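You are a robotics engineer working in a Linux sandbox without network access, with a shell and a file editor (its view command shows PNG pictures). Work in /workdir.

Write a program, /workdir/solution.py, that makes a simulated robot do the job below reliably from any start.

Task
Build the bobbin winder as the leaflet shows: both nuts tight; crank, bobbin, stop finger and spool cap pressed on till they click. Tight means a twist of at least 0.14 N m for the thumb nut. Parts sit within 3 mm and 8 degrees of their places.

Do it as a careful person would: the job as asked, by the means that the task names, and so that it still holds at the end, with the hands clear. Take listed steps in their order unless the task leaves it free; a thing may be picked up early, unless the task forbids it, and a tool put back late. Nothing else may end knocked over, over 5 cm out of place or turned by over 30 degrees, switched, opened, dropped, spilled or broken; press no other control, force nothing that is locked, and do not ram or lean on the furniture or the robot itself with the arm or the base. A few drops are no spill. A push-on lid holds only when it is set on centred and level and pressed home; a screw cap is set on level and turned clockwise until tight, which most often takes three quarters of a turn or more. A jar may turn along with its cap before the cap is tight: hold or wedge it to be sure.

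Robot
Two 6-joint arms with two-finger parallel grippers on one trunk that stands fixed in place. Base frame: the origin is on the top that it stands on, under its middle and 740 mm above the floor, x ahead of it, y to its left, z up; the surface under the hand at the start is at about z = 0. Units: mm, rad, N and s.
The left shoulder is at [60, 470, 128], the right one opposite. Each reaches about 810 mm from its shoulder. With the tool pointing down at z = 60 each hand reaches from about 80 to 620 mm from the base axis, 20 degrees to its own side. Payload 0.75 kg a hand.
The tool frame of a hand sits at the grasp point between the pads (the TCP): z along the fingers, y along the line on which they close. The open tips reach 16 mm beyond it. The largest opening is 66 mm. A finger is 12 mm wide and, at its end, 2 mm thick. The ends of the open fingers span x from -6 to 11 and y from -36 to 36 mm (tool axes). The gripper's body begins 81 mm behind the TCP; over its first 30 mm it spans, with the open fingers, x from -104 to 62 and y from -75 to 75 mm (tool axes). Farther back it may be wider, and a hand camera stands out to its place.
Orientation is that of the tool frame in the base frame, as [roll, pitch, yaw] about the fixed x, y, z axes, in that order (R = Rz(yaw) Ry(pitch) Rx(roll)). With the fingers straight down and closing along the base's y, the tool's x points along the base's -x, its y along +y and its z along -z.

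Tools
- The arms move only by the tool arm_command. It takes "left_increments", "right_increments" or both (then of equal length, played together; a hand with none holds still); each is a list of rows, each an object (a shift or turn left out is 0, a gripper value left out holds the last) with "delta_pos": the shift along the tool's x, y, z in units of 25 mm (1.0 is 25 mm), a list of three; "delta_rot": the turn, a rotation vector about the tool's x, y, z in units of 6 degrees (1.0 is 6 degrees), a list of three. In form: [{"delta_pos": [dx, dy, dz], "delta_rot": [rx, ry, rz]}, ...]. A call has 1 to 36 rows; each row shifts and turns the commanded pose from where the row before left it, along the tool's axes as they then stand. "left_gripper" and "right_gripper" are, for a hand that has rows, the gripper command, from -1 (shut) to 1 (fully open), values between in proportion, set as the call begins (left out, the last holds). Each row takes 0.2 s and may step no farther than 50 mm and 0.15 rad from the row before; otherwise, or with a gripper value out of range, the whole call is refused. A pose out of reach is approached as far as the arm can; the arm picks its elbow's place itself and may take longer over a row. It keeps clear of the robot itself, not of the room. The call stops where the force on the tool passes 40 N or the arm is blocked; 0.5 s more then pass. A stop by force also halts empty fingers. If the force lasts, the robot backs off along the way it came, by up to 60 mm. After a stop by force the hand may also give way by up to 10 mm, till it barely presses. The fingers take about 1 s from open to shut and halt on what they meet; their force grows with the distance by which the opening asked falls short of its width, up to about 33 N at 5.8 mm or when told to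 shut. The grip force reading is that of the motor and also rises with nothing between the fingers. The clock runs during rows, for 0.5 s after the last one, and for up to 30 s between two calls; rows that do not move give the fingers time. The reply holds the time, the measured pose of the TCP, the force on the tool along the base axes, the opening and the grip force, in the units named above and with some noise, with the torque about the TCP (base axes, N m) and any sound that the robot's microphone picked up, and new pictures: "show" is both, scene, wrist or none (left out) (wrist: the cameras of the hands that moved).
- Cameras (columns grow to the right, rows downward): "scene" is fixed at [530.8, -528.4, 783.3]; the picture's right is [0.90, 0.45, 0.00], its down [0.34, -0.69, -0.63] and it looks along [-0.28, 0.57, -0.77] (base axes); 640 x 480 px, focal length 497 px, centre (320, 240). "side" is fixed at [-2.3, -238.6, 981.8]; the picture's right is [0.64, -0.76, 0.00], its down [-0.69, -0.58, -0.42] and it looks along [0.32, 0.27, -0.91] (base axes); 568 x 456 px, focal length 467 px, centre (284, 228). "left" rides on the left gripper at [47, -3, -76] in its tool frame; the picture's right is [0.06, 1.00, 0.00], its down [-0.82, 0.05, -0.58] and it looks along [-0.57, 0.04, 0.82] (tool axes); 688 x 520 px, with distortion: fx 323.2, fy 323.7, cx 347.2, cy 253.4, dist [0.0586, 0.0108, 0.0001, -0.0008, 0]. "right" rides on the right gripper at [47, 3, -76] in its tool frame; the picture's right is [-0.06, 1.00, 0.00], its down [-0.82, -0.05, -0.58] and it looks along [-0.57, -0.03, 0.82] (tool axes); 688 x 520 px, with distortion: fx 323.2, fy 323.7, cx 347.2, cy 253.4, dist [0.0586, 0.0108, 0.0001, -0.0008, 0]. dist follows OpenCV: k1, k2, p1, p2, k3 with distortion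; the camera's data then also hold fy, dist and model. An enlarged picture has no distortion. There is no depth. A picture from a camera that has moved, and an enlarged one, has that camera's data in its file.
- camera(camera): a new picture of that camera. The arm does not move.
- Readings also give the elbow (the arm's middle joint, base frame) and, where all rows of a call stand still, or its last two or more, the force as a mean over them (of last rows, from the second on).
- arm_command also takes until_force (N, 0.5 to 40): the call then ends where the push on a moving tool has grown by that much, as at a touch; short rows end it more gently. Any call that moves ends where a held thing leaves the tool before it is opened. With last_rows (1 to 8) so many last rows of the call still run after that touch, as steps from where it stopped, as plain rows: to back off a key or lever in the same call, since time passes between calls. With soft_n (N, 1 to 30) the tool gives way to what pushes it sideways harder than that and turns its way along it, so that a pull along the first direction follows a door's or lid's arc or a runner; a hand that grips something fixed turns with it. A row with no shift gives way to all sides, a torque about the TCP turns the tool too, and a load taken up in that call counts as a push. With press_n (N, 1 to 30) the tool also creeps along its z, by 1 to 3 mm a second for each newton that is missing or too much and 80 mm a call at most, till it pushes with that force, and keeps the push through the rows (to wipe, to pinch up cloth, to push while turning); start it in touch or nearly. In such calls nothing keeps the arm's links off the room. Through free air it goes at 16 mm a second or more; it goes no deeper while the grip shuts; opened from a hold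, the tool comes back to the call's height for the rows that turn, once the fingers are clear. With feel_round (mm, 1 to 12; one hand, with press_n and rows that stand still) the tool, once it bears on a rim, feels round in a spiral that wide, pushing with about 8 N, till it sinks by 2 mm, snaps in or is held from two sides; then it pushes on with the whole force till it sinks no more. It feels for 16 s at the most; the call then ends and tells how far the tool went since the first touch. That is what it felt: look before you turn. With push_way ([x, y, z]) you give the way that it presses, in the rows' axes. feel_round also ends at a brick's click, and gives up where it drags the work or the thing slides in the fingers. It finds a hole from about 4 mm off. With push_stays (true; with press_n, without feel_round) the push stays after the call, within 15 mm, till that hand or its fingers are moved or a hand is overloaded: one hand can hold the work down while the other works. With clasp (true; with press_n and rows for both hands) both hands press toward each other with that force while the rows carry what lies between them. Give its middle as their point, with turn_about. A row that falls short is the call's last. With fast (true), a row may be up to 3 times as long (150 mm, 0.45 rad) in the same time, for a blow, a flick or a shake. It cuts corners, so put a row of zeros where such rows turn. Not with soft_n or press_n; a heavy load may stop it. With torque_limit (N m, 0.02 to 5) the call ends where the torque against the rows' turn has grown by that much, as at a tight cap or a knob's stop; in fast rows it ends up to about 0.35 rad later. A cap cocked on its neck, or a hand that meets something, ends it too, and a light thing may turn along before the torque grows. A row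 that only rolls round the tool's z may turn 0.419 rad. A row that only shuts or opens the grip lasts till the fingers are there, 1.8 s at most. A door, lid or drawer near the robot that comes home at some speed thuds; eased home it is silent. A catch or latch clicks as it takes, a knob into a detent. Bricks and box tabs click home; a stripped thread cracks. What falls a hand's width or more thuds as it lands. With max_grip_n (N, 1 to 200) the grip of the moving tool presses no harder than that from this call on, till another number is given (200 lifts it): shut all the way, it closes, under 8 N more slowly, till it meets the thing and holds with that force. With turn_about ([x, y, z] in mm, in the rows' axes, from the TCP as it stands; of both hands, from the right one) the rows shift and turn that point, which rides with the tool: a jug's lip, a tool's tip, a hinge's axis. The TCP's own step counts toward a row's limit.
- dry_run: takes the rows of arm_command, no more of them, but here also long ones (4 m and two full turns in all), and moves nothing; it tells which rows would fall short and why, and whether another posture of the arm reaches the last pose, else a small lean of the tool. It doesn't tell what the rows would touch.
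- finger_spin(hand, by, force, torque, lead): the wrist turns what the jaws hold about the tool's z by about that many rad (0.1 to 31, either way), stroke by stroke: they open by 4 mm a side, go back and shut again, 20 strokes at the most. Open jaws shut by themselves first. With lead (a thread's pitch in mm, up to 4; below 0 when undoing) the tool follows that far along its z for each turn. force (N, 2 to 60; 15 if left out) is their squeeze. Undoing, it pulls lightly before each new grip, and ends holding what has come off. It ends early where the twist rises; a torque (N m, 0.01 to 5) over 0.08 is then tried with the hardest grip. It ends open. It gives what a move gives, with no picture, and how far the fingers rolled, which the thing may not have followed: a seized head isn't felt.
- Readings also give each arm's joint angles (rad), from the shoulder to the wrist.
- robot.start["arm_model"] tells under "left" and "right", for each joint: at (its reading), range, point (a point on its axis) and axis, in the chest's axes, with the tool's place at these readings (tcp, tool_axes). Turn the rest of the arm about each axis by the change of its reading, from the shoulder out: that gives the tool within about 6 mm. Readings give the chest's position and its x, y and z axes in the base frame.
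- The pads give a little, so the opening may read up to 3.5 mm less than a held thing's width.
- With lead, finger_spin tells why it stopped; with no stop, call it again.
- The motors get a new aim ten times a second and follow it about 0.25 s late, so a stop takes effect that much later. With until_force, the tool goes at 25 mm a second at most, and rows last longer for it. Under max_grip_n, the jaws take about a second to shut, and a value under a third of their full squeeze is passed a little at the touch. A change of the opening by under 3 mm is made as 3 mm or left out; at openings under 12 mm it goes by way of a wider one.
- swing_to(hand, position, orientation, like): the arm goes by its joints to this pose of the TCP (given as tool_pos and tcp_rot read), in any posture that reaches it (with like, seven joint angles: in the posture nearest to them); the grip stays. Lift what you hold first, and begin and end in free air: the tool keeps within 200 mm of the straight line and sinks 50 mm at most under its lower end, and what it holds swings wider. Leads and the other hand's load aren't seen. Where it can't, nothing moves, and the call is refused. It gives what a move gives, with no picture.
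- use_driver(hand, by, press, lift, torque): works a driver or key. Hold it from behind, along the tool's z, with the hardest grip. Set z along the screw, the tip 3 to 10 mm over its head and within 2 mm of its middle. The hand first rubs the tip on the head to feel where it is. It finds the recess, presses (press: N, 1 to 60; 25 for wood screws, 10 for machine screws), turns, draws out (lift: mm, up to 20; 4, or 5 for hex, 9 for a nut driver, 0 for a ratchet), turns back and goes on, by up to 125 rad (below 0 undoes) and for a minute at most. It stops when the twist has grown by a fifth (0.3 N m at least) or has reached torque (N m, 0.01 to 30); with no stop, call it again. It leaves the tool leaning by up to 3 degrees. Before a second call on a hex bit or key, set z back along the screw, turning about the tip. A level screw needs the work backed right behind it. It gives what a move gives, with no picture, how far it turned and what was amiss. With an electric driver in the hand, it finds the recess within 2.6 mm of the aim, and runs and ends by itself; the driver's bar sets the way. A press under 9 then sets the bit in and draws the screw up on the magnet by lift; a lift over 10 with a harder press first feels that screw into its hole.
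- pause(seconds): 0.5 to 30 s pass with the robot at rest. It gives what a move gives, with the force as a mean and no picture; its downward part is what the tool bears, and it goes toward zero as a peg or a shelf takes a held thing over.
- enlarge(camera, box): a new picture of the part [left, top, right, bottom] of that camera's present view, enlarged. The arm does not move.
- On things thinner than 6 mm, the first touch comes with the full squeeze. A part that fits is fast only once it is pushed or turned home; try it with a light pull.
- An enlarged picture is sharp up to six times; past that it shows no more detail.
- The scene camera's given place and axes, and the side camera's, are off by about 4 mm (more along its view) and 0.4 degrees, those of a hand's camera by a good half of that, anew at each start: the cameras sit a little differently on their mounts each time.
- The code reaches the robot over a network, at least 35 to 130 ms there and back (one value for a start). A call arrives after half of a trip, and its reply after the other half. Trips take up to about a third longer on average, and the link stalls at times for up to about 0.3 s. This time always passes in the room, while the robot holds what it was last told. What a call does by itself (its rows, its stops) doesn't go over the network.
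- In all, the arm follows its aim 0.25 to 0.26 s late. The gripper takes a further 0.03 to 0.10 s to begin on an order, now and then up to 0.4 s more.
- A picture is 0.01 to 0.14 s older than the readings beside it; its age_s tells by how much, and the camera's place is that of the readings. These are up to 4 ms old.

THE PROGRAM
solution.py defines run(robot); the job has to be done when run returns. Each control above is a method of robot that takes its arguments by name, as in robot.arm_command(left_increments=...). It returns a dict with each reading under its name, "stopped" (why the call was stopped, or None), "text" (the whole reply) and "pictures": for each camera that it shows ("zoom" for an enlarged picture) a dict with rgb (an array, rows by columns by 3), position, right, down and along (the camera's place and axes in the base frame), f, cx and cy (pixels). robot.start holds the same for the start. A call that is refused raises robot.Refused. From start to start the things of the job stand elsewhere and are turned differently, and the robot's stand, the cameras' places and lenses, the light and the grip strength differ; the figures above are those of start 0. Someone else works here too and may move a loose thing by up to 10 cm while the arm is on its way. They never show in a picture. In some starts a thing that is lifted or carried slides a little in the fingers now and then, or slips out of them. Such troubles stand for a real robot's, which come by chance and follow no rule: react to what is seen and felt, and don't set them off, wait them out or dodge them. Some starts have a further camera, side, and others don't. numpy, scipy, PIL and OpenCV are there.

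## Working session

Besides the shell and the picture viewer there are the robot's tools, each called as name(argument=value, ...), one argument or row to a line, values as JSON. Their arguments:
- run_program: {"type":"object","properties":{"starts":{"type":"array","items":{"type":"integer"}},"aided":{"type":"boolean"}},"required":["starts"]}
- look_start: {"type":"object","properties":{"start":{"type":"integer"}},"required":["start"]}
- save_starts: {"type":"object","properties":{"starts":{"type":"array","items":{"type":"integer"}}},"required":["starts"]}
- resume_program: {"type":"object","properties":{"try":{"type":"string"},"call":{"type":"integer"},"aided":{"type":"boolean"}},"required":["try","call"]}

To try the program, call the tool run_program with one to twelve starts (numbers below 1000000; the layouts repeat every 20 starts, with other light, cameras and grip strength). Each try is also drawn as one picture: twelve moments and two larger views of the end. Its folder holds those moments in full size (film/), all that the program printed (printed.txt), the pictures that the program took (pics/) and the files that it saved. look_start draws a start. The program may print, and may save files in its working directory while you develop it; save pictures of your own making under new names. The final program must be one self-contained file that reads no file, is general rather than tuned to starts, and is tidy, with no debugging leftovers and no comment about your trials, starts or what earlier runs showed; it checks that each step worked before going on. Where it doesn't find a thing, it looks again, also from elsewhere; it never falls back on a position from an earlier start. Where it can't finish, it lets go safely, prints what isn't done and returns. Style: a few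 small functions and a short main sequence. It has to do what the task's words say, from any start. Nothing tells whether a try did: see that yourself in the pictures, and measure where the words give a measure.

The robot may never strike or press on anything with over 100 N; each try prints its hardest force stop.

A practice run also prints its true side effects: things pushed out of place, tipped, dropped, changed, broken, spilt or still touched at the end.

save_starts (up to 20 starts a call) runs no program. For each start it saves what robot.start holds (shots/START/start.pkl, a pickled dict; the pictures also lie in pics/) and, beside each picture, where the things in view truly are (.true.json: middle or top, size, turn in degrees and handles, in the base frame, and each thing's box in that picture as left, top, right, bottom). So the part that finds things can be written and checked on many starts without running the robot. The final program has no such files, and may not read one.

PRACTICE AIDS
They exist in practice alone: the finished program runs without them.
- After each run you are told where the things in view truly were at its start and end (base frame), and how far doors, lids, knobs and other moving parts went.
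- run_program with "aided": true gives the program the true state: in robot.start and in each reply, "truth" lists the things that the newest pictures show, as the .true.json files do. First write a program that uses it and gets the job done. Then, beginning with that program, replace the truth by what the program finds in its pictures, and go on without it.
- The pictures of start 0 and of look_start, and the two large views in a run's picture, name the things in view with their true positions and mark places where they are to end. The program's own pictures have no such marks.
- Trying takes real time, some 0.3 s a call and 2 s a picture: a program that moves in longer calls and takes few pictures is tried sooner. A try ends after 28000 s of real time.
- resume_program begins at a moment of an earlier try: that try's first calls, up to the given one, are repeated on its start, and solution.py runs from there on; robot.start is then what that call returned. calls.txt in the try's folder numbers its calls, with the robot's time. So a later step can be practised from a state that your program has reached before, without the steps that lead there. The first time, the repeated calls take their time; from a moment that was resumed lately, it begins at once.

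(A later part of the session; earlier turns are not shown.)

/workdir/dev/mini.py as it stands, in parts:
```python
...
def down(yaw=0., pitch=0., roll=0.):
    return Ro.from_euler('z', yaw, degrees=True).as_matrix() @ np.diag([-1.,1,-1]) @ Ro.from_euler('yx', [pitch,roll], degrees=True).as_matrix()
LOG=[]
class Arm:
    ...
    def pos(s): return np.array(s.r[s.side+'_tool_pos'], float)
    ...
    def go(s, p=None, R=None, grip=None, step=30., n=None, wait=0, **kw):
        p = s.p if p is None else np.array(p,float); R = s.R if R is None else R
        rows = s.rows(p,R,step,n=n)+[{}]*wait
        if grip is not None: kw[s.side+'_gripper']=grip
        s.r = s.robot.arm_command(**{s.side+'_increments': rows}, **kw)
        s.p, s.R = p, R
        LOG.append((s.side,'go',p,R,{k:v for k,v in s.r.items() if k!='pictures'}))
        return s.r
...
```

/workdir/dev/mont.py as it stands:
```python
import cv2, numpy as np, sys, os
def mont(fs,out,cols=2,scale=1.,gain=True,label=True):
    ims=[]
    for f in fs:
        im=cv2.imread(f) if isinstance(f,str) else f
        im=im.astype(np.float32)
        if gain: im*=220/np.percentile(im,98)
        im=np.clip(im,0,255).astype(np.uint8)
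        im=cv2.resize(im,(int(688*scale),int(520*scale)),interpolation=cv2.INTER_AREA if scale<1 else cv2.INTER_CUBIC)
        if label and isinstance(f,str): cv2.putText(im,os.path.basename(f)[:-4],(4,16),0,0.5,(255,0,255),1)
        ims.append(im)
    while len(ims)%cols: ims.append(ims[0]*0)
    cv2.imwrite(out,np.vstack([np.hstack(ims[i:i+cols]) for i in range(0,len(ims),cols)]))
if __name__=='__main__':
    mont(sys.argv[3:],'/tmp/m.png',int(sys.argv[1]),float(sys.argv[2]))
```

run_program(
  starts=[0],
  aided=true,
)

```text
start 0: the program ran to its end; ended at 103 s after 71 calls; force stops 1, the hardest at 40 N; side effects: none; picture: runs/006_start0/film.png
truly, at the start (base frame, mm): drive wheel middle [409.0, -213.0, 24.0], turned -56.0 degrees; idler hub middle [338.0, 364.0, 7.0], turned 83.0 degrees; rubber tyre middle [362.0, 229.0, 5.0], turned -157.0 degrees; spindle middle [430.0, 352.0, 23.0], turned 24.0 degrees; bridge plate middle [338.0, -53.0, 16.0], turned -100.0 degrees; spool pin middle [296.0, 150.0, 49.0], turned -89.0 degrees; felt pad middle [294.0, 254.0, 20.0], turned -89.0 degrees; thread spool middle [203.0, 394.0, 26.0], turned -97.0 degrees; thread guide middle [295.0, 202.0, 32.0], turned -89.0 degrees; thumb nut middle [481.0, -251.0, 7.0], turned 100.0 degrees; thumb nut middle [266.0, -340.0, 7.0], turned 145.0 degrees; crank middle [185.0, -277.0, 8.0], turned 6.0 degrees; bobbin middle [325.0, 68.0, 6.0], turned 76.0 degrees; stop finger middle [277.0, -193.0, 6.0], turned -72.0 degrees; spool cap middle [59.0, -181.0, 6.0], turned -130.0 degrees; pin rest middle [295.0, 202.0, 13.0], turned -89.0 degrees
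truly, at the end (base frame, mm): drive wheel middle [409.0, -213.0, 24.0], turned -56.0 degrees; idler hub middle [338.0, 364.0, 7.0], turned 83.0 degrees; rubber tyre middle [362.0, 229.0, 5.0], turned -157.0 degrees; spindle middle [430.0, 352.0, 23.0], turned 24.0 degrees; bridge plate middle [338.0, -53.0, 16.0], turned -100.0 degrees; spool pin middle [296.0, 150.0, 49.0], turned -89.0 degrees; felt pad middle [294.0, 254.0, 20.0], turned -89.0 degrees; thread spool middle [203.0, 394.0, 26.0], turned -97.0 degrees; thread guide middle [295.0, 202.0, 32.0], turned -89.0 degrees; thumb nut middle [481.0, -251.0, 7.0], turned 100.0 degrees; thumb nut middle [266.0, -340.0, 7.0], turned 145.0 degrees; crank middle [185.0, -277.0, 8.0], turned 6.0 degrees; bobbin middle [325.0, 68.0, 6.0], turned 76.0 degrees; stop finger middle [277.0, -193.0, 6.0], turned -72.0 degrees; spool cap middle [59.0, -181.0, 6.0], turned -130.0 degrees; pin rest middle [295.0, 202.0, 13.0], turned -89.0 degrees
8.88] rerr [-6.72  4.94 -3.42] F [-5.9, -8.1, 0.2] w 65.9 0.0 
bridge plate t 48.7 cmd [ 245.78 -134.3   137.86] err [-22.88   4.   -86.16] rerr [-7.74  5.29 -3.79] F [4.2, 10.3, -2.9] w 65.9 0.0 
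bobbin t 53.3 cmd [337.8   61.17 188.48] err [-1.9  12.93  1.02] rerr [ 0.03 -1.05  2.37] F [-9.4, 12.8, -5.0] w 65.9 0.0 
bobbin t 56.0 cmd [209.01 169.24 153.11] err [-5.51  7.46 -5.91] rerr [ 0.56 -1.23  2.12] F [2.9, -7.1, 1.0] w 65.9 0.2 
idler hub t 58.6 cmd [351.25 356.8  149.48] err [-14.55  10.2   -0.68] rerr [-0.95 -1.3   1.83] F [-7.2, 3.2, -2.6] w 65.9 0.1 
idler hub t 61.2 cmd [245.78 445.3  130.  ] err [-14.38   7.4   -3.8 ] rerr [-0.98 -1.16  1.79] F [7.2, 1.8, 1.6] w 65.9 0.1 
rubber tyre t 64.1 cmd [374.8  222.17 187.48] err [-9.9  14.03  0.72] rerr [-0.63 -1.26  1.87] F [-7.4, 6.2, -3.6] w 65.9 0.0 
rubber tyre t 66.8 cmd [246.01 330.24 152.11] err [-11.91   7.16  -3.61] rerr [-0.49 -0.89  1.91] F [4.4, -3.2, 3.2] w 65.9 0.0 
spindle t 69.4 cmd [443.25 344.8  165.48] err [-14.75  12.6    0.52] rerr [-1.03 -1.24  1.99] F [-9.2, 3.3, -3.1] w 65.9 0.0 
spindle t 72.0 cmd [337.78 433.3  144.86] err [-14.98   9.7   -4.36] rerr [-0.93 -0.31  1.5 ] F [6.8, 1.2, 1.7] w 65.9 0.1 
thread spool t 74.7 cmd [215.8  387.17 208.48] err [-16.1    8.93  -4.98] rerr [-1.   -1.55  2.03] F [-2.7, 3.3, -3.0] w 65.9 0.0 
thread spool t 76.8 cmd [ 87.01 495.24 173.11] err [ 31.69 -35.24   7.09] rerr [10.65 12.58  1.69] F [3.6, 1.5, 3.7] w 65.9 0.1 
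thread guide t 80.8 cmd [307.8  195.17 214.48] err [  36.9   -23.67 -102.38] rerr [11.16 13.01  2.01] F [-9.0, 9.9, -1.8] w 65.9 0.0 
thread guide t 83.4 cmd [179.01 303.24 179.11] err [ 32.79 -28.64 -53.81] rerr [11.81 13.49  2.17] F [4.0, -5.2, 1.7] w 65.9 0.1 
thread guide t 86.1 cmd [298.   355.93 179.11] err [ 26.1  -23.43 -66.81] rerr [11.2  13.24  2.1 ] F [-6.2, 1.4, -2.6] w 65.9 0.0 
thread guide t 90.0 cmd [141.07 205.   179.11] err [ 34.33 -26.   -61.91] rerr [11.1  12.95  1.9 ] F [0.4, 7.7, -1.8] w 65.9 0.1 
spool pin t 92.6 cmd [308.8  143.17 231.48] err [  35.    -24.77 -113.38] rerr [10.66 11.08  3.35] F [-11.0, 12.3, -3.1] w 65.9 0.0 
spool pin t 95.3 cmd [180.01 251.24 196.11] err [ 28.29 -30.94 -71.61] rerr [11.26 11.73  3.3 ] F [3.7, -6.8, 0.8] w 65.9 0.0 
felt pad t 97.9 cmd [306.8  247.17 202.48] err [ 24.4  -21.37 -92.98] rerr [10.34 11.33  3.19] F [-8.7, 6.5, -1.8] w 65.9 0.1 
felt pad t 100.5 cmd [178.01 355.24 167.11] err [ 18.79 -26.84 -47.41] rerr [10.99 11.43  3.05] F [5.2, -4.3, 2.9] w 65.9 0.0
```

```bash
cd /workdir; head -20 runs/006_start0/printed.txt; python3 dev/mont.py 4 0.7 runs/006_start0/z0*.png runs/006_start0/z1[0-1]*.png
```

```text
crank t 4.6 cmd [ 198.25 -269.8   150.48] err [-0.15  2.5  -1.98] rerr [-0.3   0.49  0.05] F [6.0, 9.4, 1.1] w 65.9 0.1 
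crank t 6.6 cmd [  92.78 -358.3   129.86] err [42.72 31.3   4.14] rerr [-12.8   10.68  -0.97] F [-1.3, 1.9, -2.6] w 65.9 0.0 stopped in row 8 (right hand): the arm was blocked (upper arm on something outside); the commanded pose is now the measured one
crank t 9.4 cmd [ 188.   -399.91  129.86] err [34.   26.81 -8.86] rerr [-11.79  13.89  -2.33] F [-7.7, -0.4, -4.0] w 65.9 0.0 
crank t 13.2 cmd [  62.09 -280.    129.86] err [43.11 29.2  -2.96] rerr [-11.76  13.58  -2.28] F [1.8, -7.4, -2.1] w 65.9 0.1 
drive wheel t 16.7 cmd [ 422.25 -205.8   166.48] err [ 13.45  17.4  -91.58] rerr [-9.86  9.68 -3.53] F [10.1, 9.1, 7.2] w 65.9 0.0 stopped in row 14 (right hand): the force on the tool passed its limit at 40 N (the readings are from after the stop); the commanded pose is now the measured one
drive wheel t 19.4 cmd [ 316.78 -294.3   145.86] err [  7.82  22.2  -61.56] rerr [-9.97 10.06 -3.83] F [8.1, 5.4, -0.5] w 65.9 0.0 
thumb nut t 22.0 cmd [ 279.25 -332.8   149.48] err [  5.75  25.8  -42.28] rerr [-9.21  8.67 -3.62] F [-7.5, -4.8, -1.0] w 65.9 0.0 
thumb nut t 24.7 cmd [ 173.78 -421.3   128.86] err [  0.72  34.2  -11.66] rerr [-9.22  9.04 -3.93] F [5.9, 3.8, 3.3] w 65.9 0.1 
stop finger t 27.5 cmd [ 290.25 -185.8   148.48] err [ 14.85  21.7  -69.38] rerr [-9.57  8.75 -3.65] F [-8.1, -10.5, -1.5] w 65.9 0.0 
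stop finger t 30.2 cmd [ 184.78 -274.3   127.86] err [  9.02  29.3  -42.16] rerr [-10.48   9.28  -3.91] F [4.6, 7.5, 0.7] w 65.9 0.2 
stop finger t 32.8 cmd [ 280.   -315.91  127.86] err [  1.5   22.21 -46.26] rerr [-9.3   8.88 -3.69] F [-7.0, -2.0, -1.0] w 65.9 0.1 
stop finger t 36.6 cmd [ 154.09 -196.    127.86] err [ 14.41  27.6  -47.16] rerr [-9.5   8.6  -3.76] F [-0.3, -8.5, -1.4] w 65.9 0.0 
spool cap t 39.7 cmd [  72.25 -173.8   148.48] err [ 17.65  37.6  -40.08] rerr [-9.66  8.33 -3.82] F [-4.0, -9.9, -0.3] w 65.9 0.0 
spool cap t 42.3 cmd [ -33.22 -262.3   127.86] err [ 11.72  47.8  -13.56] rerr [-10.27   7.82  -3.98] F [-3.8, 8.6, -1.5] w 65.9 0.0 
bridge plate t 45.9 cmd [351.25 -45.8  158.48] err [-18.05   0.1  -98.88] rerr [-6.72  4.94 -3.42] F [-5.9, -8.1, 0.2] w 65.9 0.0 
bridge plate t 48.7 cmd [ 245.78 -134.3   137.86] err [-22.88   4.   -86.16] rerr [-7.74  5.29 -3.79] F [4.2, 10.3, -2.9] w 65.9 0.0 
bobbin t 53.3 cmd [337.8   61.17 188.48] err [-1.9  12.93  1.02] rerr [ 0.03 -1.05  2.37] F [-9.4, 12.8, -5.0] w 65.9 0.0 
bobbin t 56.0 cmd [209.01 169.24 153.11] err [-5.51  7.46 -5.91] rerr [ 0.56 -1.23  2.12] F [2.9, -7.1, 1.0] w 65.9 0.2 
idler hub t 58.6 cmd [351.25 356.8  149.48] err [-14.55  10.2   -0.68] rerr [-0.95 -1.3   1.83] F [-7.2, 3.2, -2.6] w 65.9 0.1 
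idler hub t 61.2 cmd [245.78 445.3  130.  ] err [-14.38   7.4   -3.8 ] rerr [-0.98 -1.16  1.79] F [7.2, 1.8, 1.6] w 65.9 0.1 
```

View /tmp/m.png

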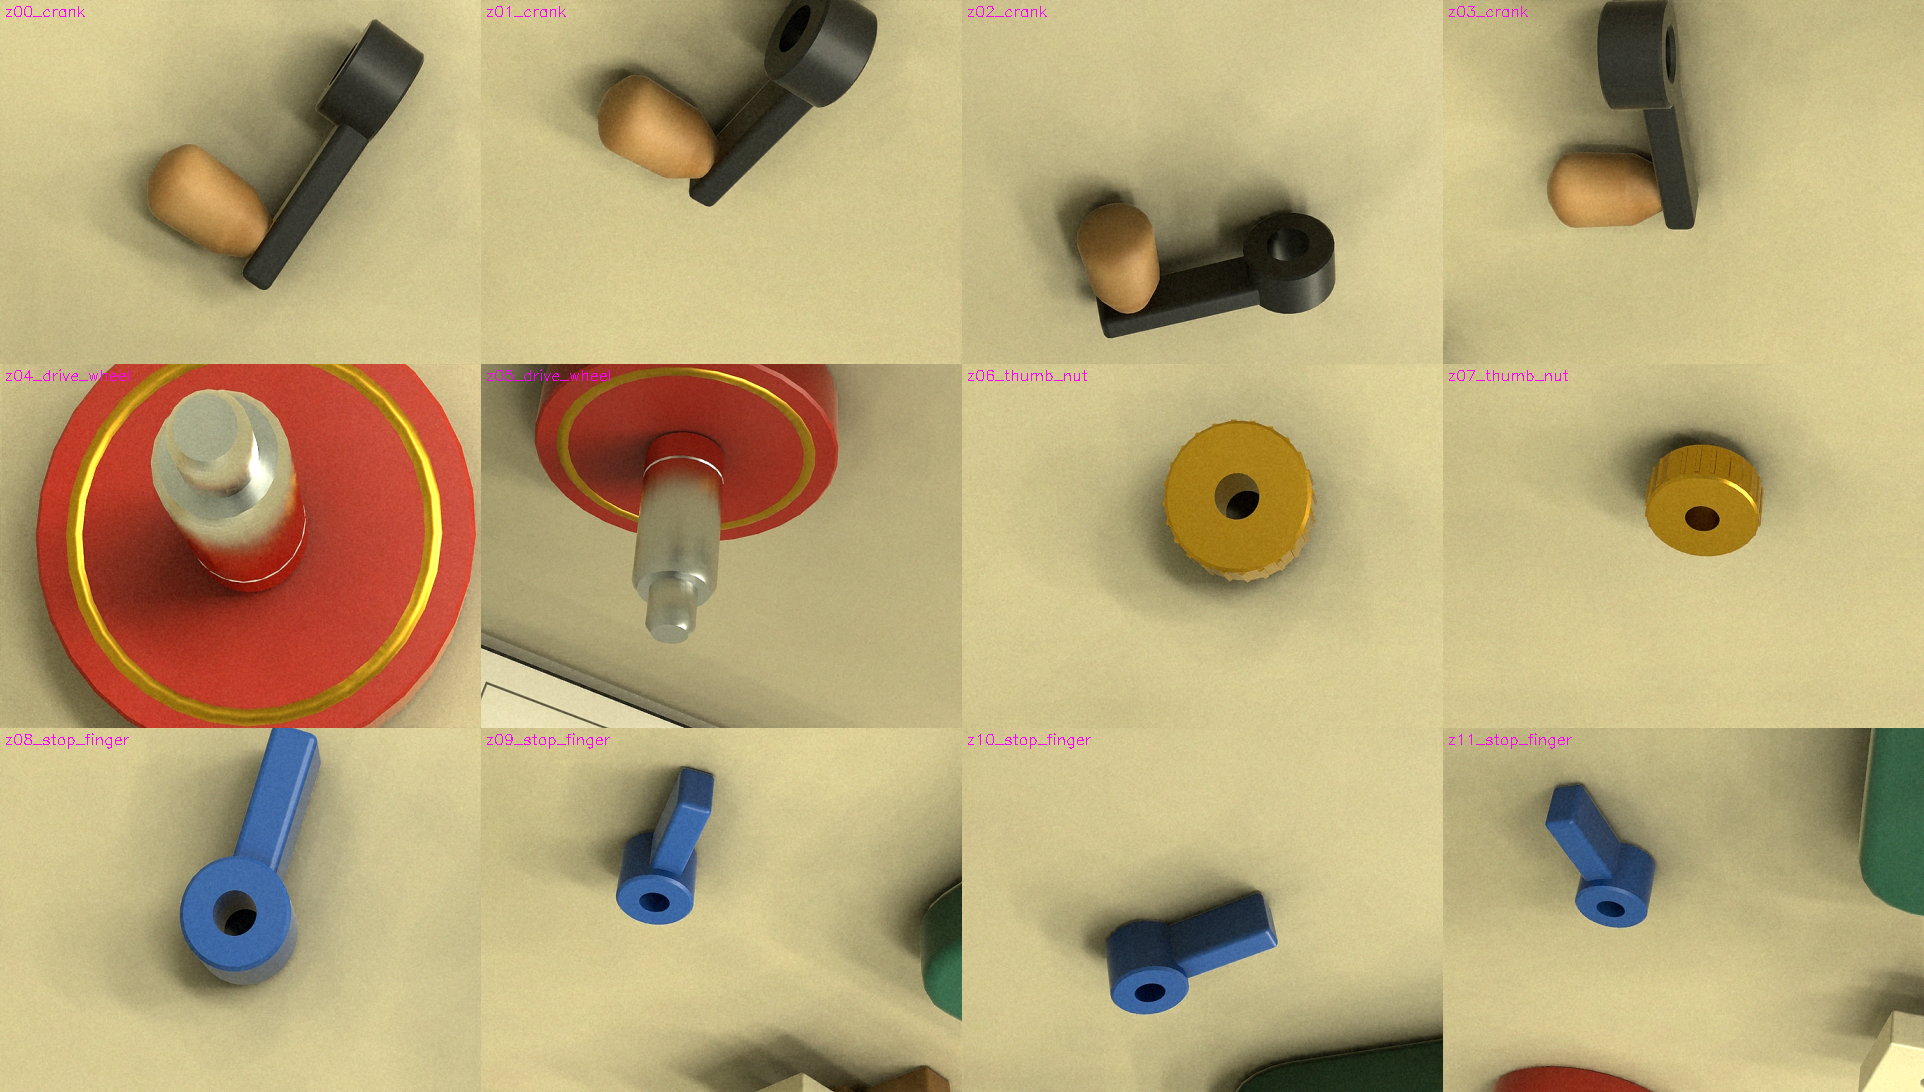

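```bash
cd /workdir; python3 dev/mont.py 4 0.7 runs/006_start0/z1[2-9]*.png runs/006_start0/z2[0-7]*.png; cp /tmp/m.png /tmp/m1.png;  python3 dev/mont.py 4 0.7 runs/006_start0/z2[6-9]*.png runs/006_start0/z3*.png
```

```text
(no output)
```

View /tmp/m1.png

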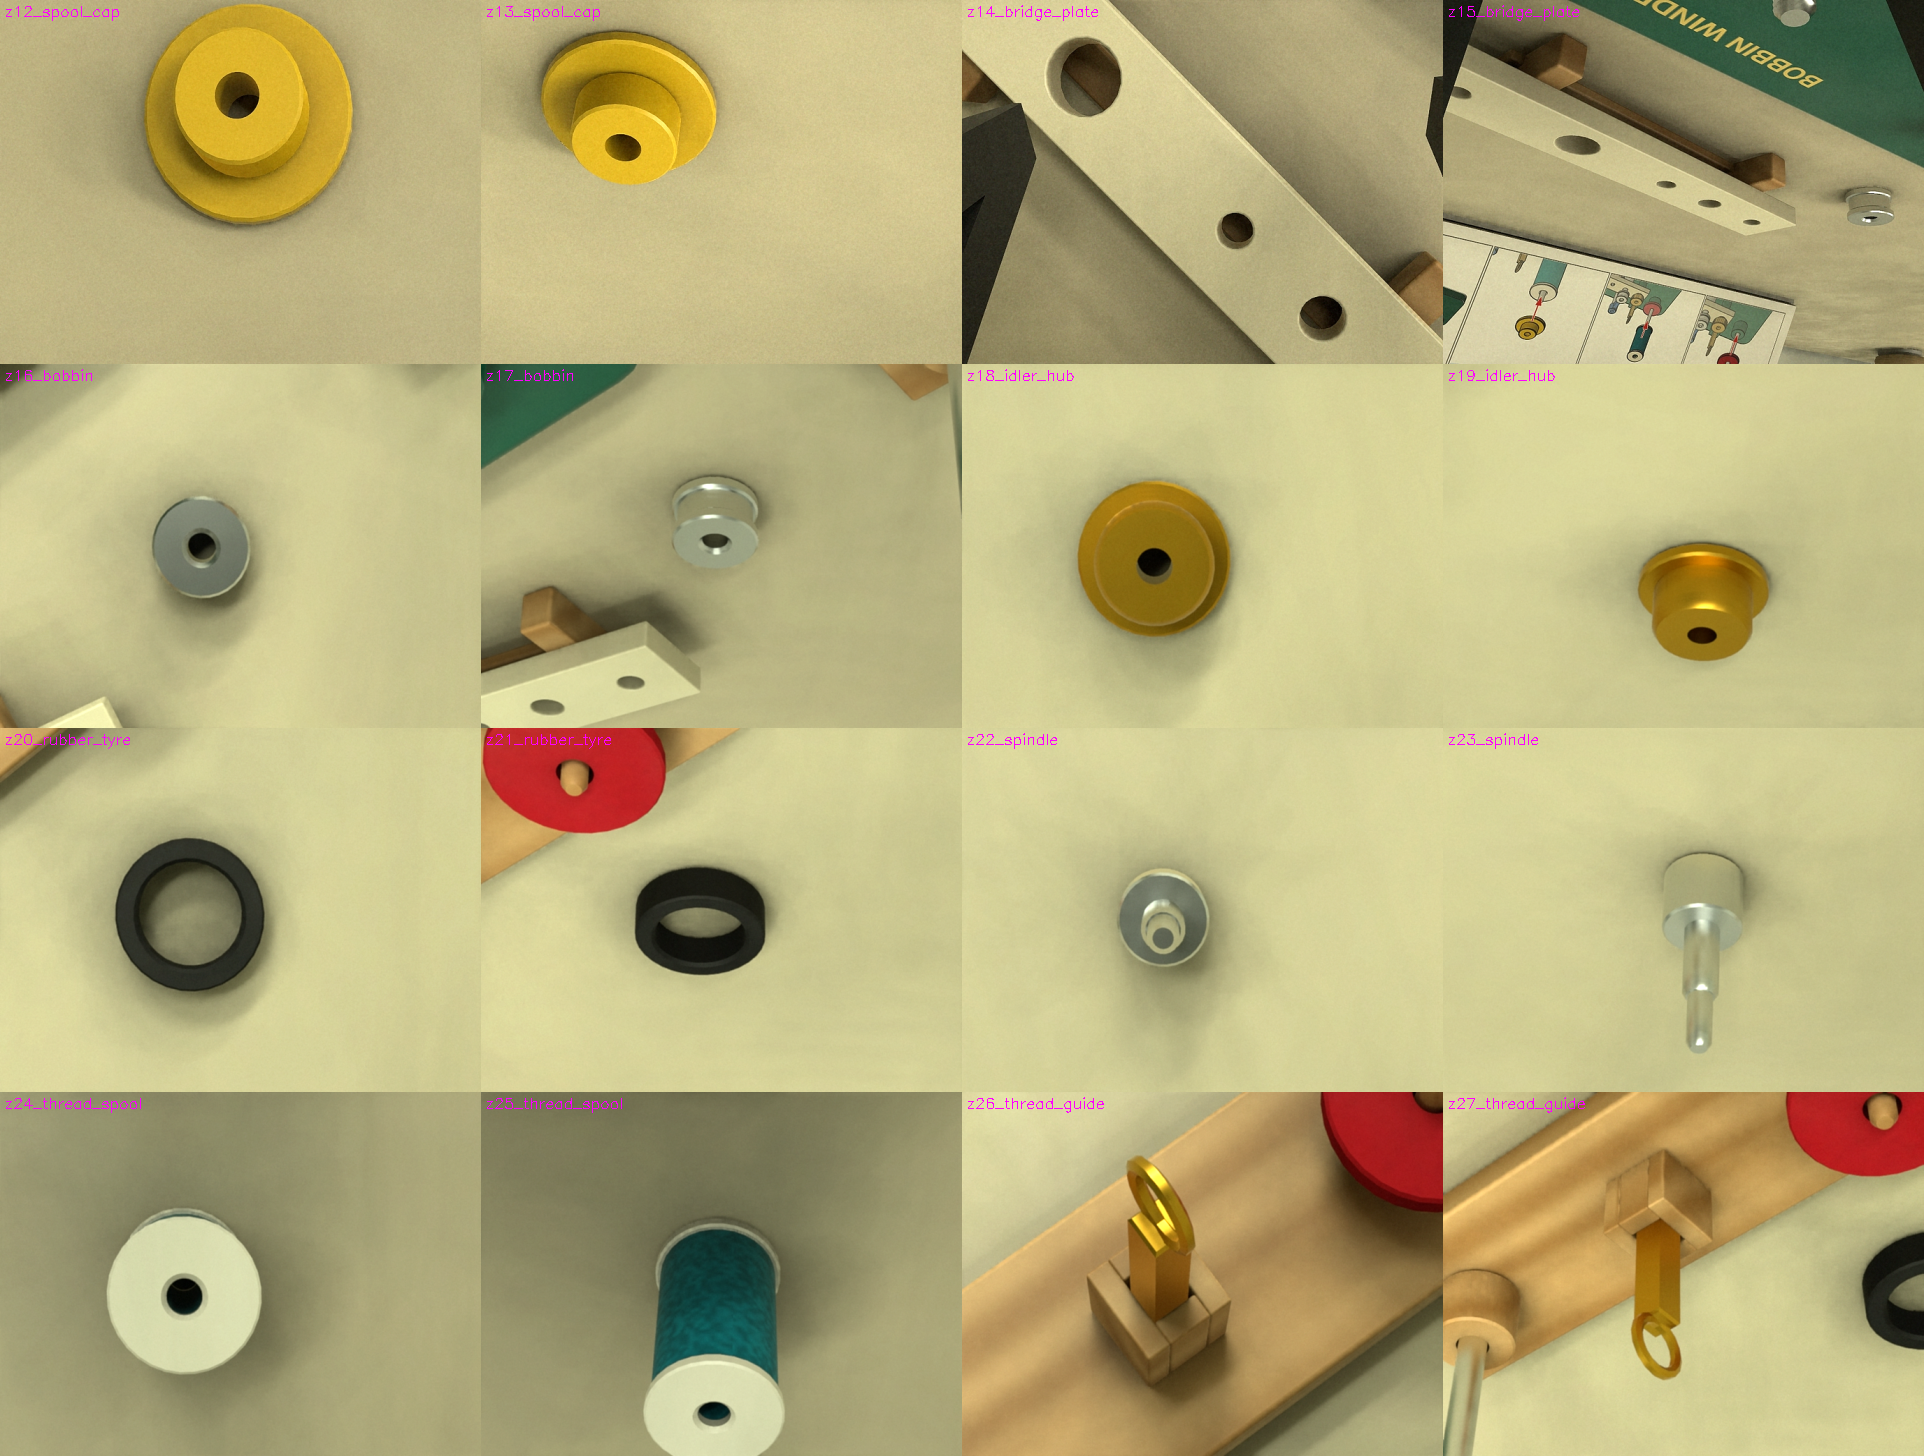

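View /tmp/m.png

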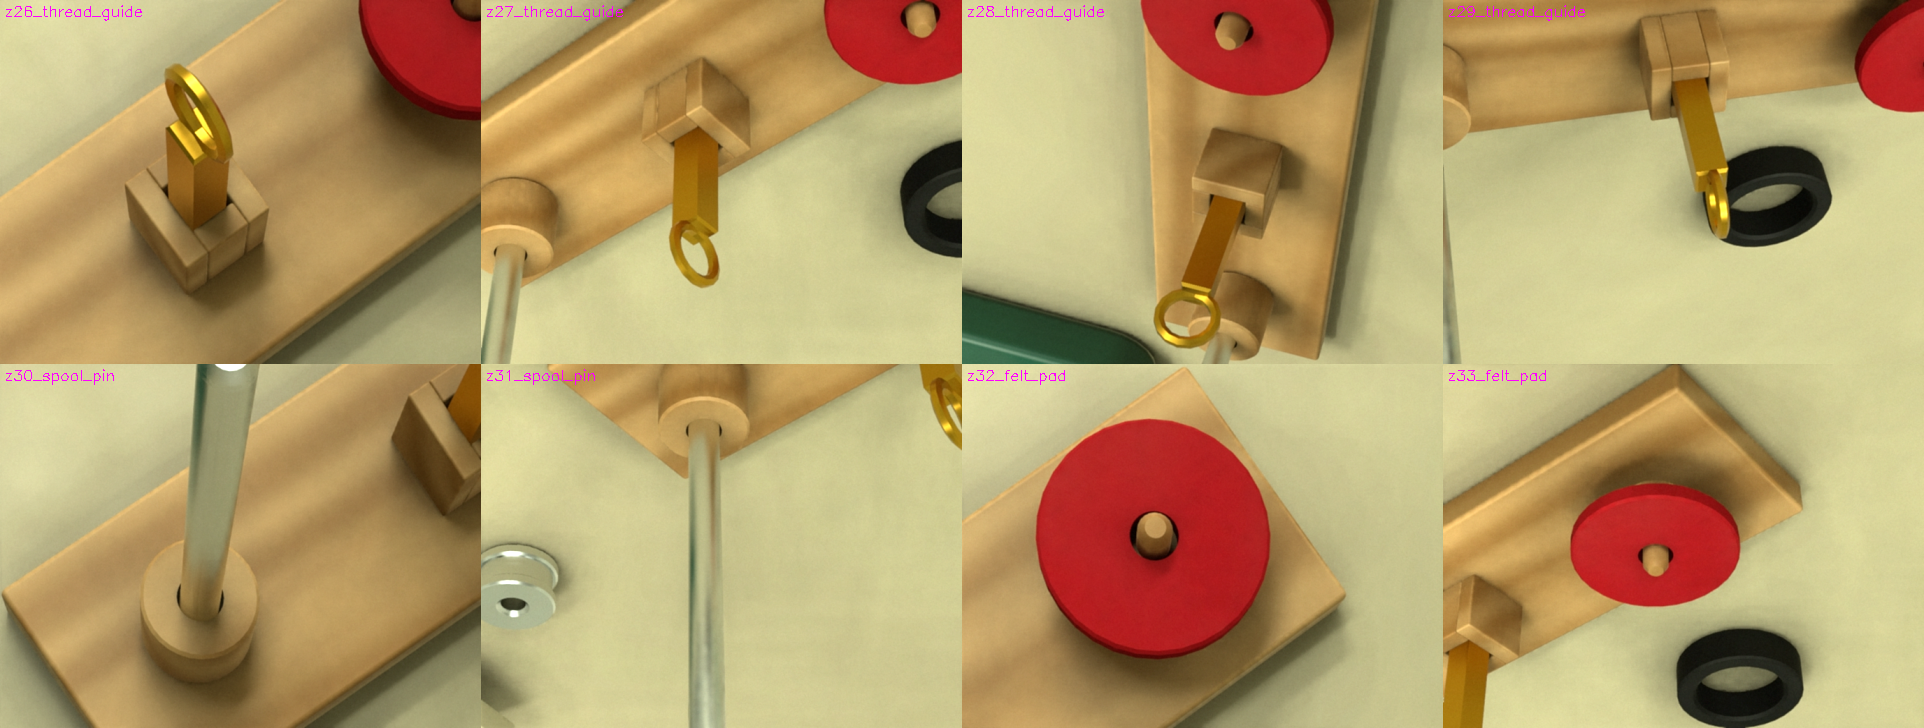

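```bash
cd /workdir
cat > dev/kin.py <<'E'
import numpy as np
from scipy.spatial.transform import Rotation as Ro
def rot(axis,a):
    K=np.array([[0,-axis[2],axis[1]],[axis[2],0,-axis[0]],[-axis[1],axis[0],0]])
    return np.eye(3)+np.sin(a)*K+(1-np.cos(a))*K@K
J=[0,1,3,4,5,6]
class Kin:
    def __init__(s,start,side):
        m=start['arm_model'][side]; c=np.array(start['chest position'])
        s.at=np.array(m['at'])[J]; s.pt=np.array(m['point'])[J]+c; s.ax=np.array(m['axis'])[J]; s.ax/=np.linalg.norm(s.ax,axis=1)[:,None]
        s.tcp=np.array(m['tcp'])+c; s.R=Ro.from_matrix(np.array(m['tool_axes']).T).as_matrix(); s.lim=np.array(m['range'])[J]
    def fk(s,q,full=False):
        R=np.eye(3); t=np.zeros(3); P=[];A=[]
        for i in range(6):
            P.append(R@s.pt[i]+t); A.append(R@s.ax[i])
            Ri=rot(s.ax[i],q[i]-s.at[i]); t=t+R@(s.pt[i]-Ri@s.pt[i]); R=R@Ri
        p=R@s.tcp+t
        if full: return p,R@s.R,np.array(P),np.array(A)
        return p,R@s.R
    def ik(s,p,R,q):
        q=np.array(q,float)
        for _ in range(30):
            p0,R0,P,A=s.fk(q,True)
            e=np.r_[p-p0,200*Ro.from_matrix(R@R0.T).as_rotvec()]
            if np.abs(e).max()<1e-3: break
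            Jm=np.vstack([np.cross(A,p0-P).T,200*A.T])
            d=np.linalg.solve(Jm.T@Jm+4*np.eye(6),Jm.T@e); q+=d*min(1,0.4/np.abs(d).max())
        return q
E
cat > solution.py <<'E'
import sys; sys.path.insert(0,'/workdir/dev')
from mini import *
from kin import *
def run(robot):
    L,R=Arm(robot,'left'),Arm(robot,'right')
    L.go([250,300,250],down())
    K=Kin(robot.start,'right')
    print(robot.dry_run(right_increments=[{'delta_pos':[0,0,1]},{'delta_pos':[-20,0,0]}]))
    def tell(tag):
        q=np.array(R.r['right_joint angles'])[J]
        qm=K.ik(R.pos(),R.rot(),q); qc=K.ik(R.p,R.R,q)
        print(tag,R.r['clock'],'pos',R.pos(),'err',R.pos()-R.p,'dq',1000*(qm-qc),'ikchk',1000*(qm-q),'F',R.r['right_ft_force'])
    p=np.array([220,-60,120.])
    R.r=robot.swing_to(hand='right',position=list(p),orientation=[np.pi,0,np.pi]); R.p,R.R=p,down(); print(R.r['text']); tell('swing')
    for i in range(3): R.go(wait=4); tell('wait')
    for ax in range(3):
        for d in [1]*8+[-1]*16+[1]*8:
            p=p+np.eye(3)[ax]*d*2; R.go(p); tell(f'ax{ax} {d}')
    pickle.dump(LOG,open('log.pkl','wb'))
E
```

```text
(no output)
```

run_program(
  starts=[0],
)

```text
start 0: the program ran to its end; ended at 81 s after 102 calls; force stops 0; side effects: none; picture: runs/007_start0/film.png
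truly, at the start (base frame, mm): drive wheel middle [409.0, -213.0, 24.0], turned -56.0 degrees; idler hub middle [338.0, 364.0, 7.0], turned 83.0 degrees; rubber tyre middle [362.0, 229.0, 5.0], turned -157.0 degrees; spindle middle [430.0, 352.0, 23.0], turned 24.0 degrees; bridge plate middle [338.0, -53.0, 16.0], turned -100.0 degrees; spool pin middle [296.0, 150.0, 49.0], turned -89.0 degrees; felt pad middle [294.0, 254.0, 20.0], turned -89.0 degrees; thread spool middle [203.0, 394.0, 26.0], turned -97.0 degrees; thread guide middle [295.0, 202.0, 32.0], turned -89.0 degrees; thumb nut middle [481.0, -251.0, 7.0], turned 100.0 degrees; thumb nut middle [266.0, -340.0, 7.0], turned 145.0 degrees; crank middle [185.0, -277.0, 8.0], turned 6.0 degrees; bobbin middle [325.0, 68.0, 6.0], turned 76.0 degrees; stop finger middle [277.0, -193.0, 6.0], turned -72.0 degrees; spool cap middle [59.0, -181.0, 6.0], turned -130.0 degrees; pin rest middle [295.0, 202.0, 13.0], turned -89.0 degrees
truly, at the end (base frame, mm): drive wheel middle [409.0, -213.0, 24.0], turned -56.0 degrees; idler hub middle [338.0, 364.0, 7.0], turned 83.0 degrees; rubber tyre middle [362.0, 229.0, 5.0], turned -157.0 degrees; spindle middle [430.0, 352.0, 23.0], turned 24.0 degrees; bridge plate middle [338.0, -53.0, 16.0], turned -100.0 degrees; spool pin middle [296.0, 150.0, 49.0], turned -89.0 degrees; felt pad middle [294.0, 254.0, 20.0], turned -89.0 degrees; thread spool middle [203.0, 394.0, 26.0], turned -97.0 degrees; thread guide middle [295.0, 202.0, 32.0], turned -89.0 degrees; thumb nut middle [481.0, -251.0, 7.0], turned 100.0 degrees; thumb nut middle [266.0, -340.0, 7.0], turned 145.0 degrees; crank middle [185.0, -277.0, 8.0], turned 6.0 degrees; bobbin middle [325.0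, 68.0, 6.0], turned 76.0 degrees; stop finger middle [277.0, -193.0, 6.0], turned -72.0 degrees; spool cap middle [59.0, -181.0, 6.0], turned -130.0 degrees; winder base middle [220.0, -20.0, 29.0], turned -90.0 degrees
.57  3.56  0.07] ikchk [ 0.7  -0.05  1.21 -0.65 -2.17  1.19] F [0.4, 2.1, 4.0]
ax2 -1 70.0 pos [220.  -60.1 115.9] err [ 0.  -0.1 -0.1] dq [-0.33  2.44 -3.36  0.57  4.99  0.12] ikchk [ 0.74  0.47  0.25 -0.65  0.28  1.22] F [0.9, 1.8, 4.1]
ax2 -1 70.7 pos [219.9 -60.4 113.6] err [-0.1 -0.4 -0.4] dq [-0.37  1.68 -1.17  0.57  3.56  0.07] ikchk [ 0.7   1.49 -0.35 -0.65  1.86  1.18] F [0.1, 1.8, 3.8]
ax2 -1 71.5 pos [220.  -60.1 111.6] err [ 0.  -0.1 -0.4] dq [-0.33  2.71 -2.74  0.58  4.11  0.1 ] ikchk [-1.26  0.34 -1.78 -0.65 -0.56  1.2 ] F [0.8, 1.0, 4.1]
ax2 -1 72.2 pos [219.9 -60.3 109.7] err [-0.1 -0.3 -0.3] dq [-0.29  1.89 -1.84  0.58  4.02  0.15] ikchk [-1.21  0.38  0.22 -0.64  0.4   1.24] F [0.9, 1.6, 4.5]
ax2 -1 73.1 pos [219.5 -61.1 106.7] err [-0.5 -1.1 -1.3] dq [0.06 0.59 3.63 0.2  0.78 0.59] ikchk [-0.86  0.97 -1.26 -1.02  0.21  1.69] F [0.2, 0.4, 4.0]
ax2 -1 73.8 pos [219.8 -60.5 105. ] err [-0.2 -0.5 -1. ] dq [-0.24  1.86  0.63  0.58  1.58  0.18] ikchk [-1.17  0.18 -0.25 -0.64 -0.93  1.27] F [0.1, 0.9, 3.9]
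ax2 -1 74.6 pos [219.7 -60.8 102.8] err [-0.3 -0.8 -1.2] dq [-0.28  1.07  2.55  0.58  0.45  0.14] ikchk [-1.2   1.35  0.62 -0.63 -0.97  1.22] F [1.0, 2.5, 4.3]
ax2 1 75.4 pos [219.5 -61.  102. ] err [-0.5 -1.  -4. ] dq [ 0.14  3.61  8.42  0.21 -7.03  0.66] ikchk [-0.78 -1.07  0.54 -1.01 -1.53  0.75] F [-2.4, -5.4, 0.2]
ax2 1 76.1 pos [219.1 -61.9 102.2] err [-0.9 -1.9 -5.8] dq [-0.03  6.47 10.33  0.83 -5.12 -0.71] ikchk [-0.95 -0.14  0.44 -0.39 -0.69 -0.62] F [-2.4, -7.6, -1.6]
ax2 1 76.9 pos [218.8 -62.7 102.3] err [-1.2 -2.7 -7.7] dq [-0.07  8.99 13.13  0.87 -5.04 -0.79] ikchk [-1.    0.48 -0.81 -0.35 -1.67 -0.69] F [-2.7, -7.8, -2.3]
ax2 1 77.6 pos [218.8 -63.4 103.1] err [-1.2 -3.4 -8.9] dq [-0.84 10.82 14.53  1.29 -3.83 -0.9 ] ikchk [-1.77  0.46  0.49  0.07  0.5  -0.79] F [-3.4, -8.8, -3.2]
ax2 1 78.4 pos [218.7 -63.7 104. ] err [ -1.3  -3.7 -10. ] dq [-0.71 11.34 17.56  0.91 -6.44 -0.66] ikchk [-1.64 -0.85  0.38 -0.31 -1.14 -0.55] F [-3.0, -7.5, -3.0]
ax2 1 79.3 pos [218.8 -62.8 105.8] err [ -1.2  -2.8 -10.2] dq [-0.18 14.17 13.88  0.92 -5.59 -0.13] ikchk [-1.11  0.2  -0.51 -0.3  -1.31 -0.01] F [-3.0, -7.2, -2.8]
ax2 1 80.0 pos [218.6 -63.1 106.2] err [ -1.4  -3.1 -11.8] dq [-0.19 17.28 14.72  1.35 -5.09 -0.11] ikchk [-1.12  1.56 -1.92  0.12  1.19  0.01] F [-2.6, -7.4, -3.9]
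ax2 1 80.8 pos [218.5 -63.5 106.8] err [ -1.5  -3.5 -13.2] dq [ 0.02 18.3  18.02  0.6  -7.55  0.3 ] ikchk [-0.91  0.88 -0.92 -0.63 -0.26  0.42] F [-2.5, -6.6, -3.8]
```

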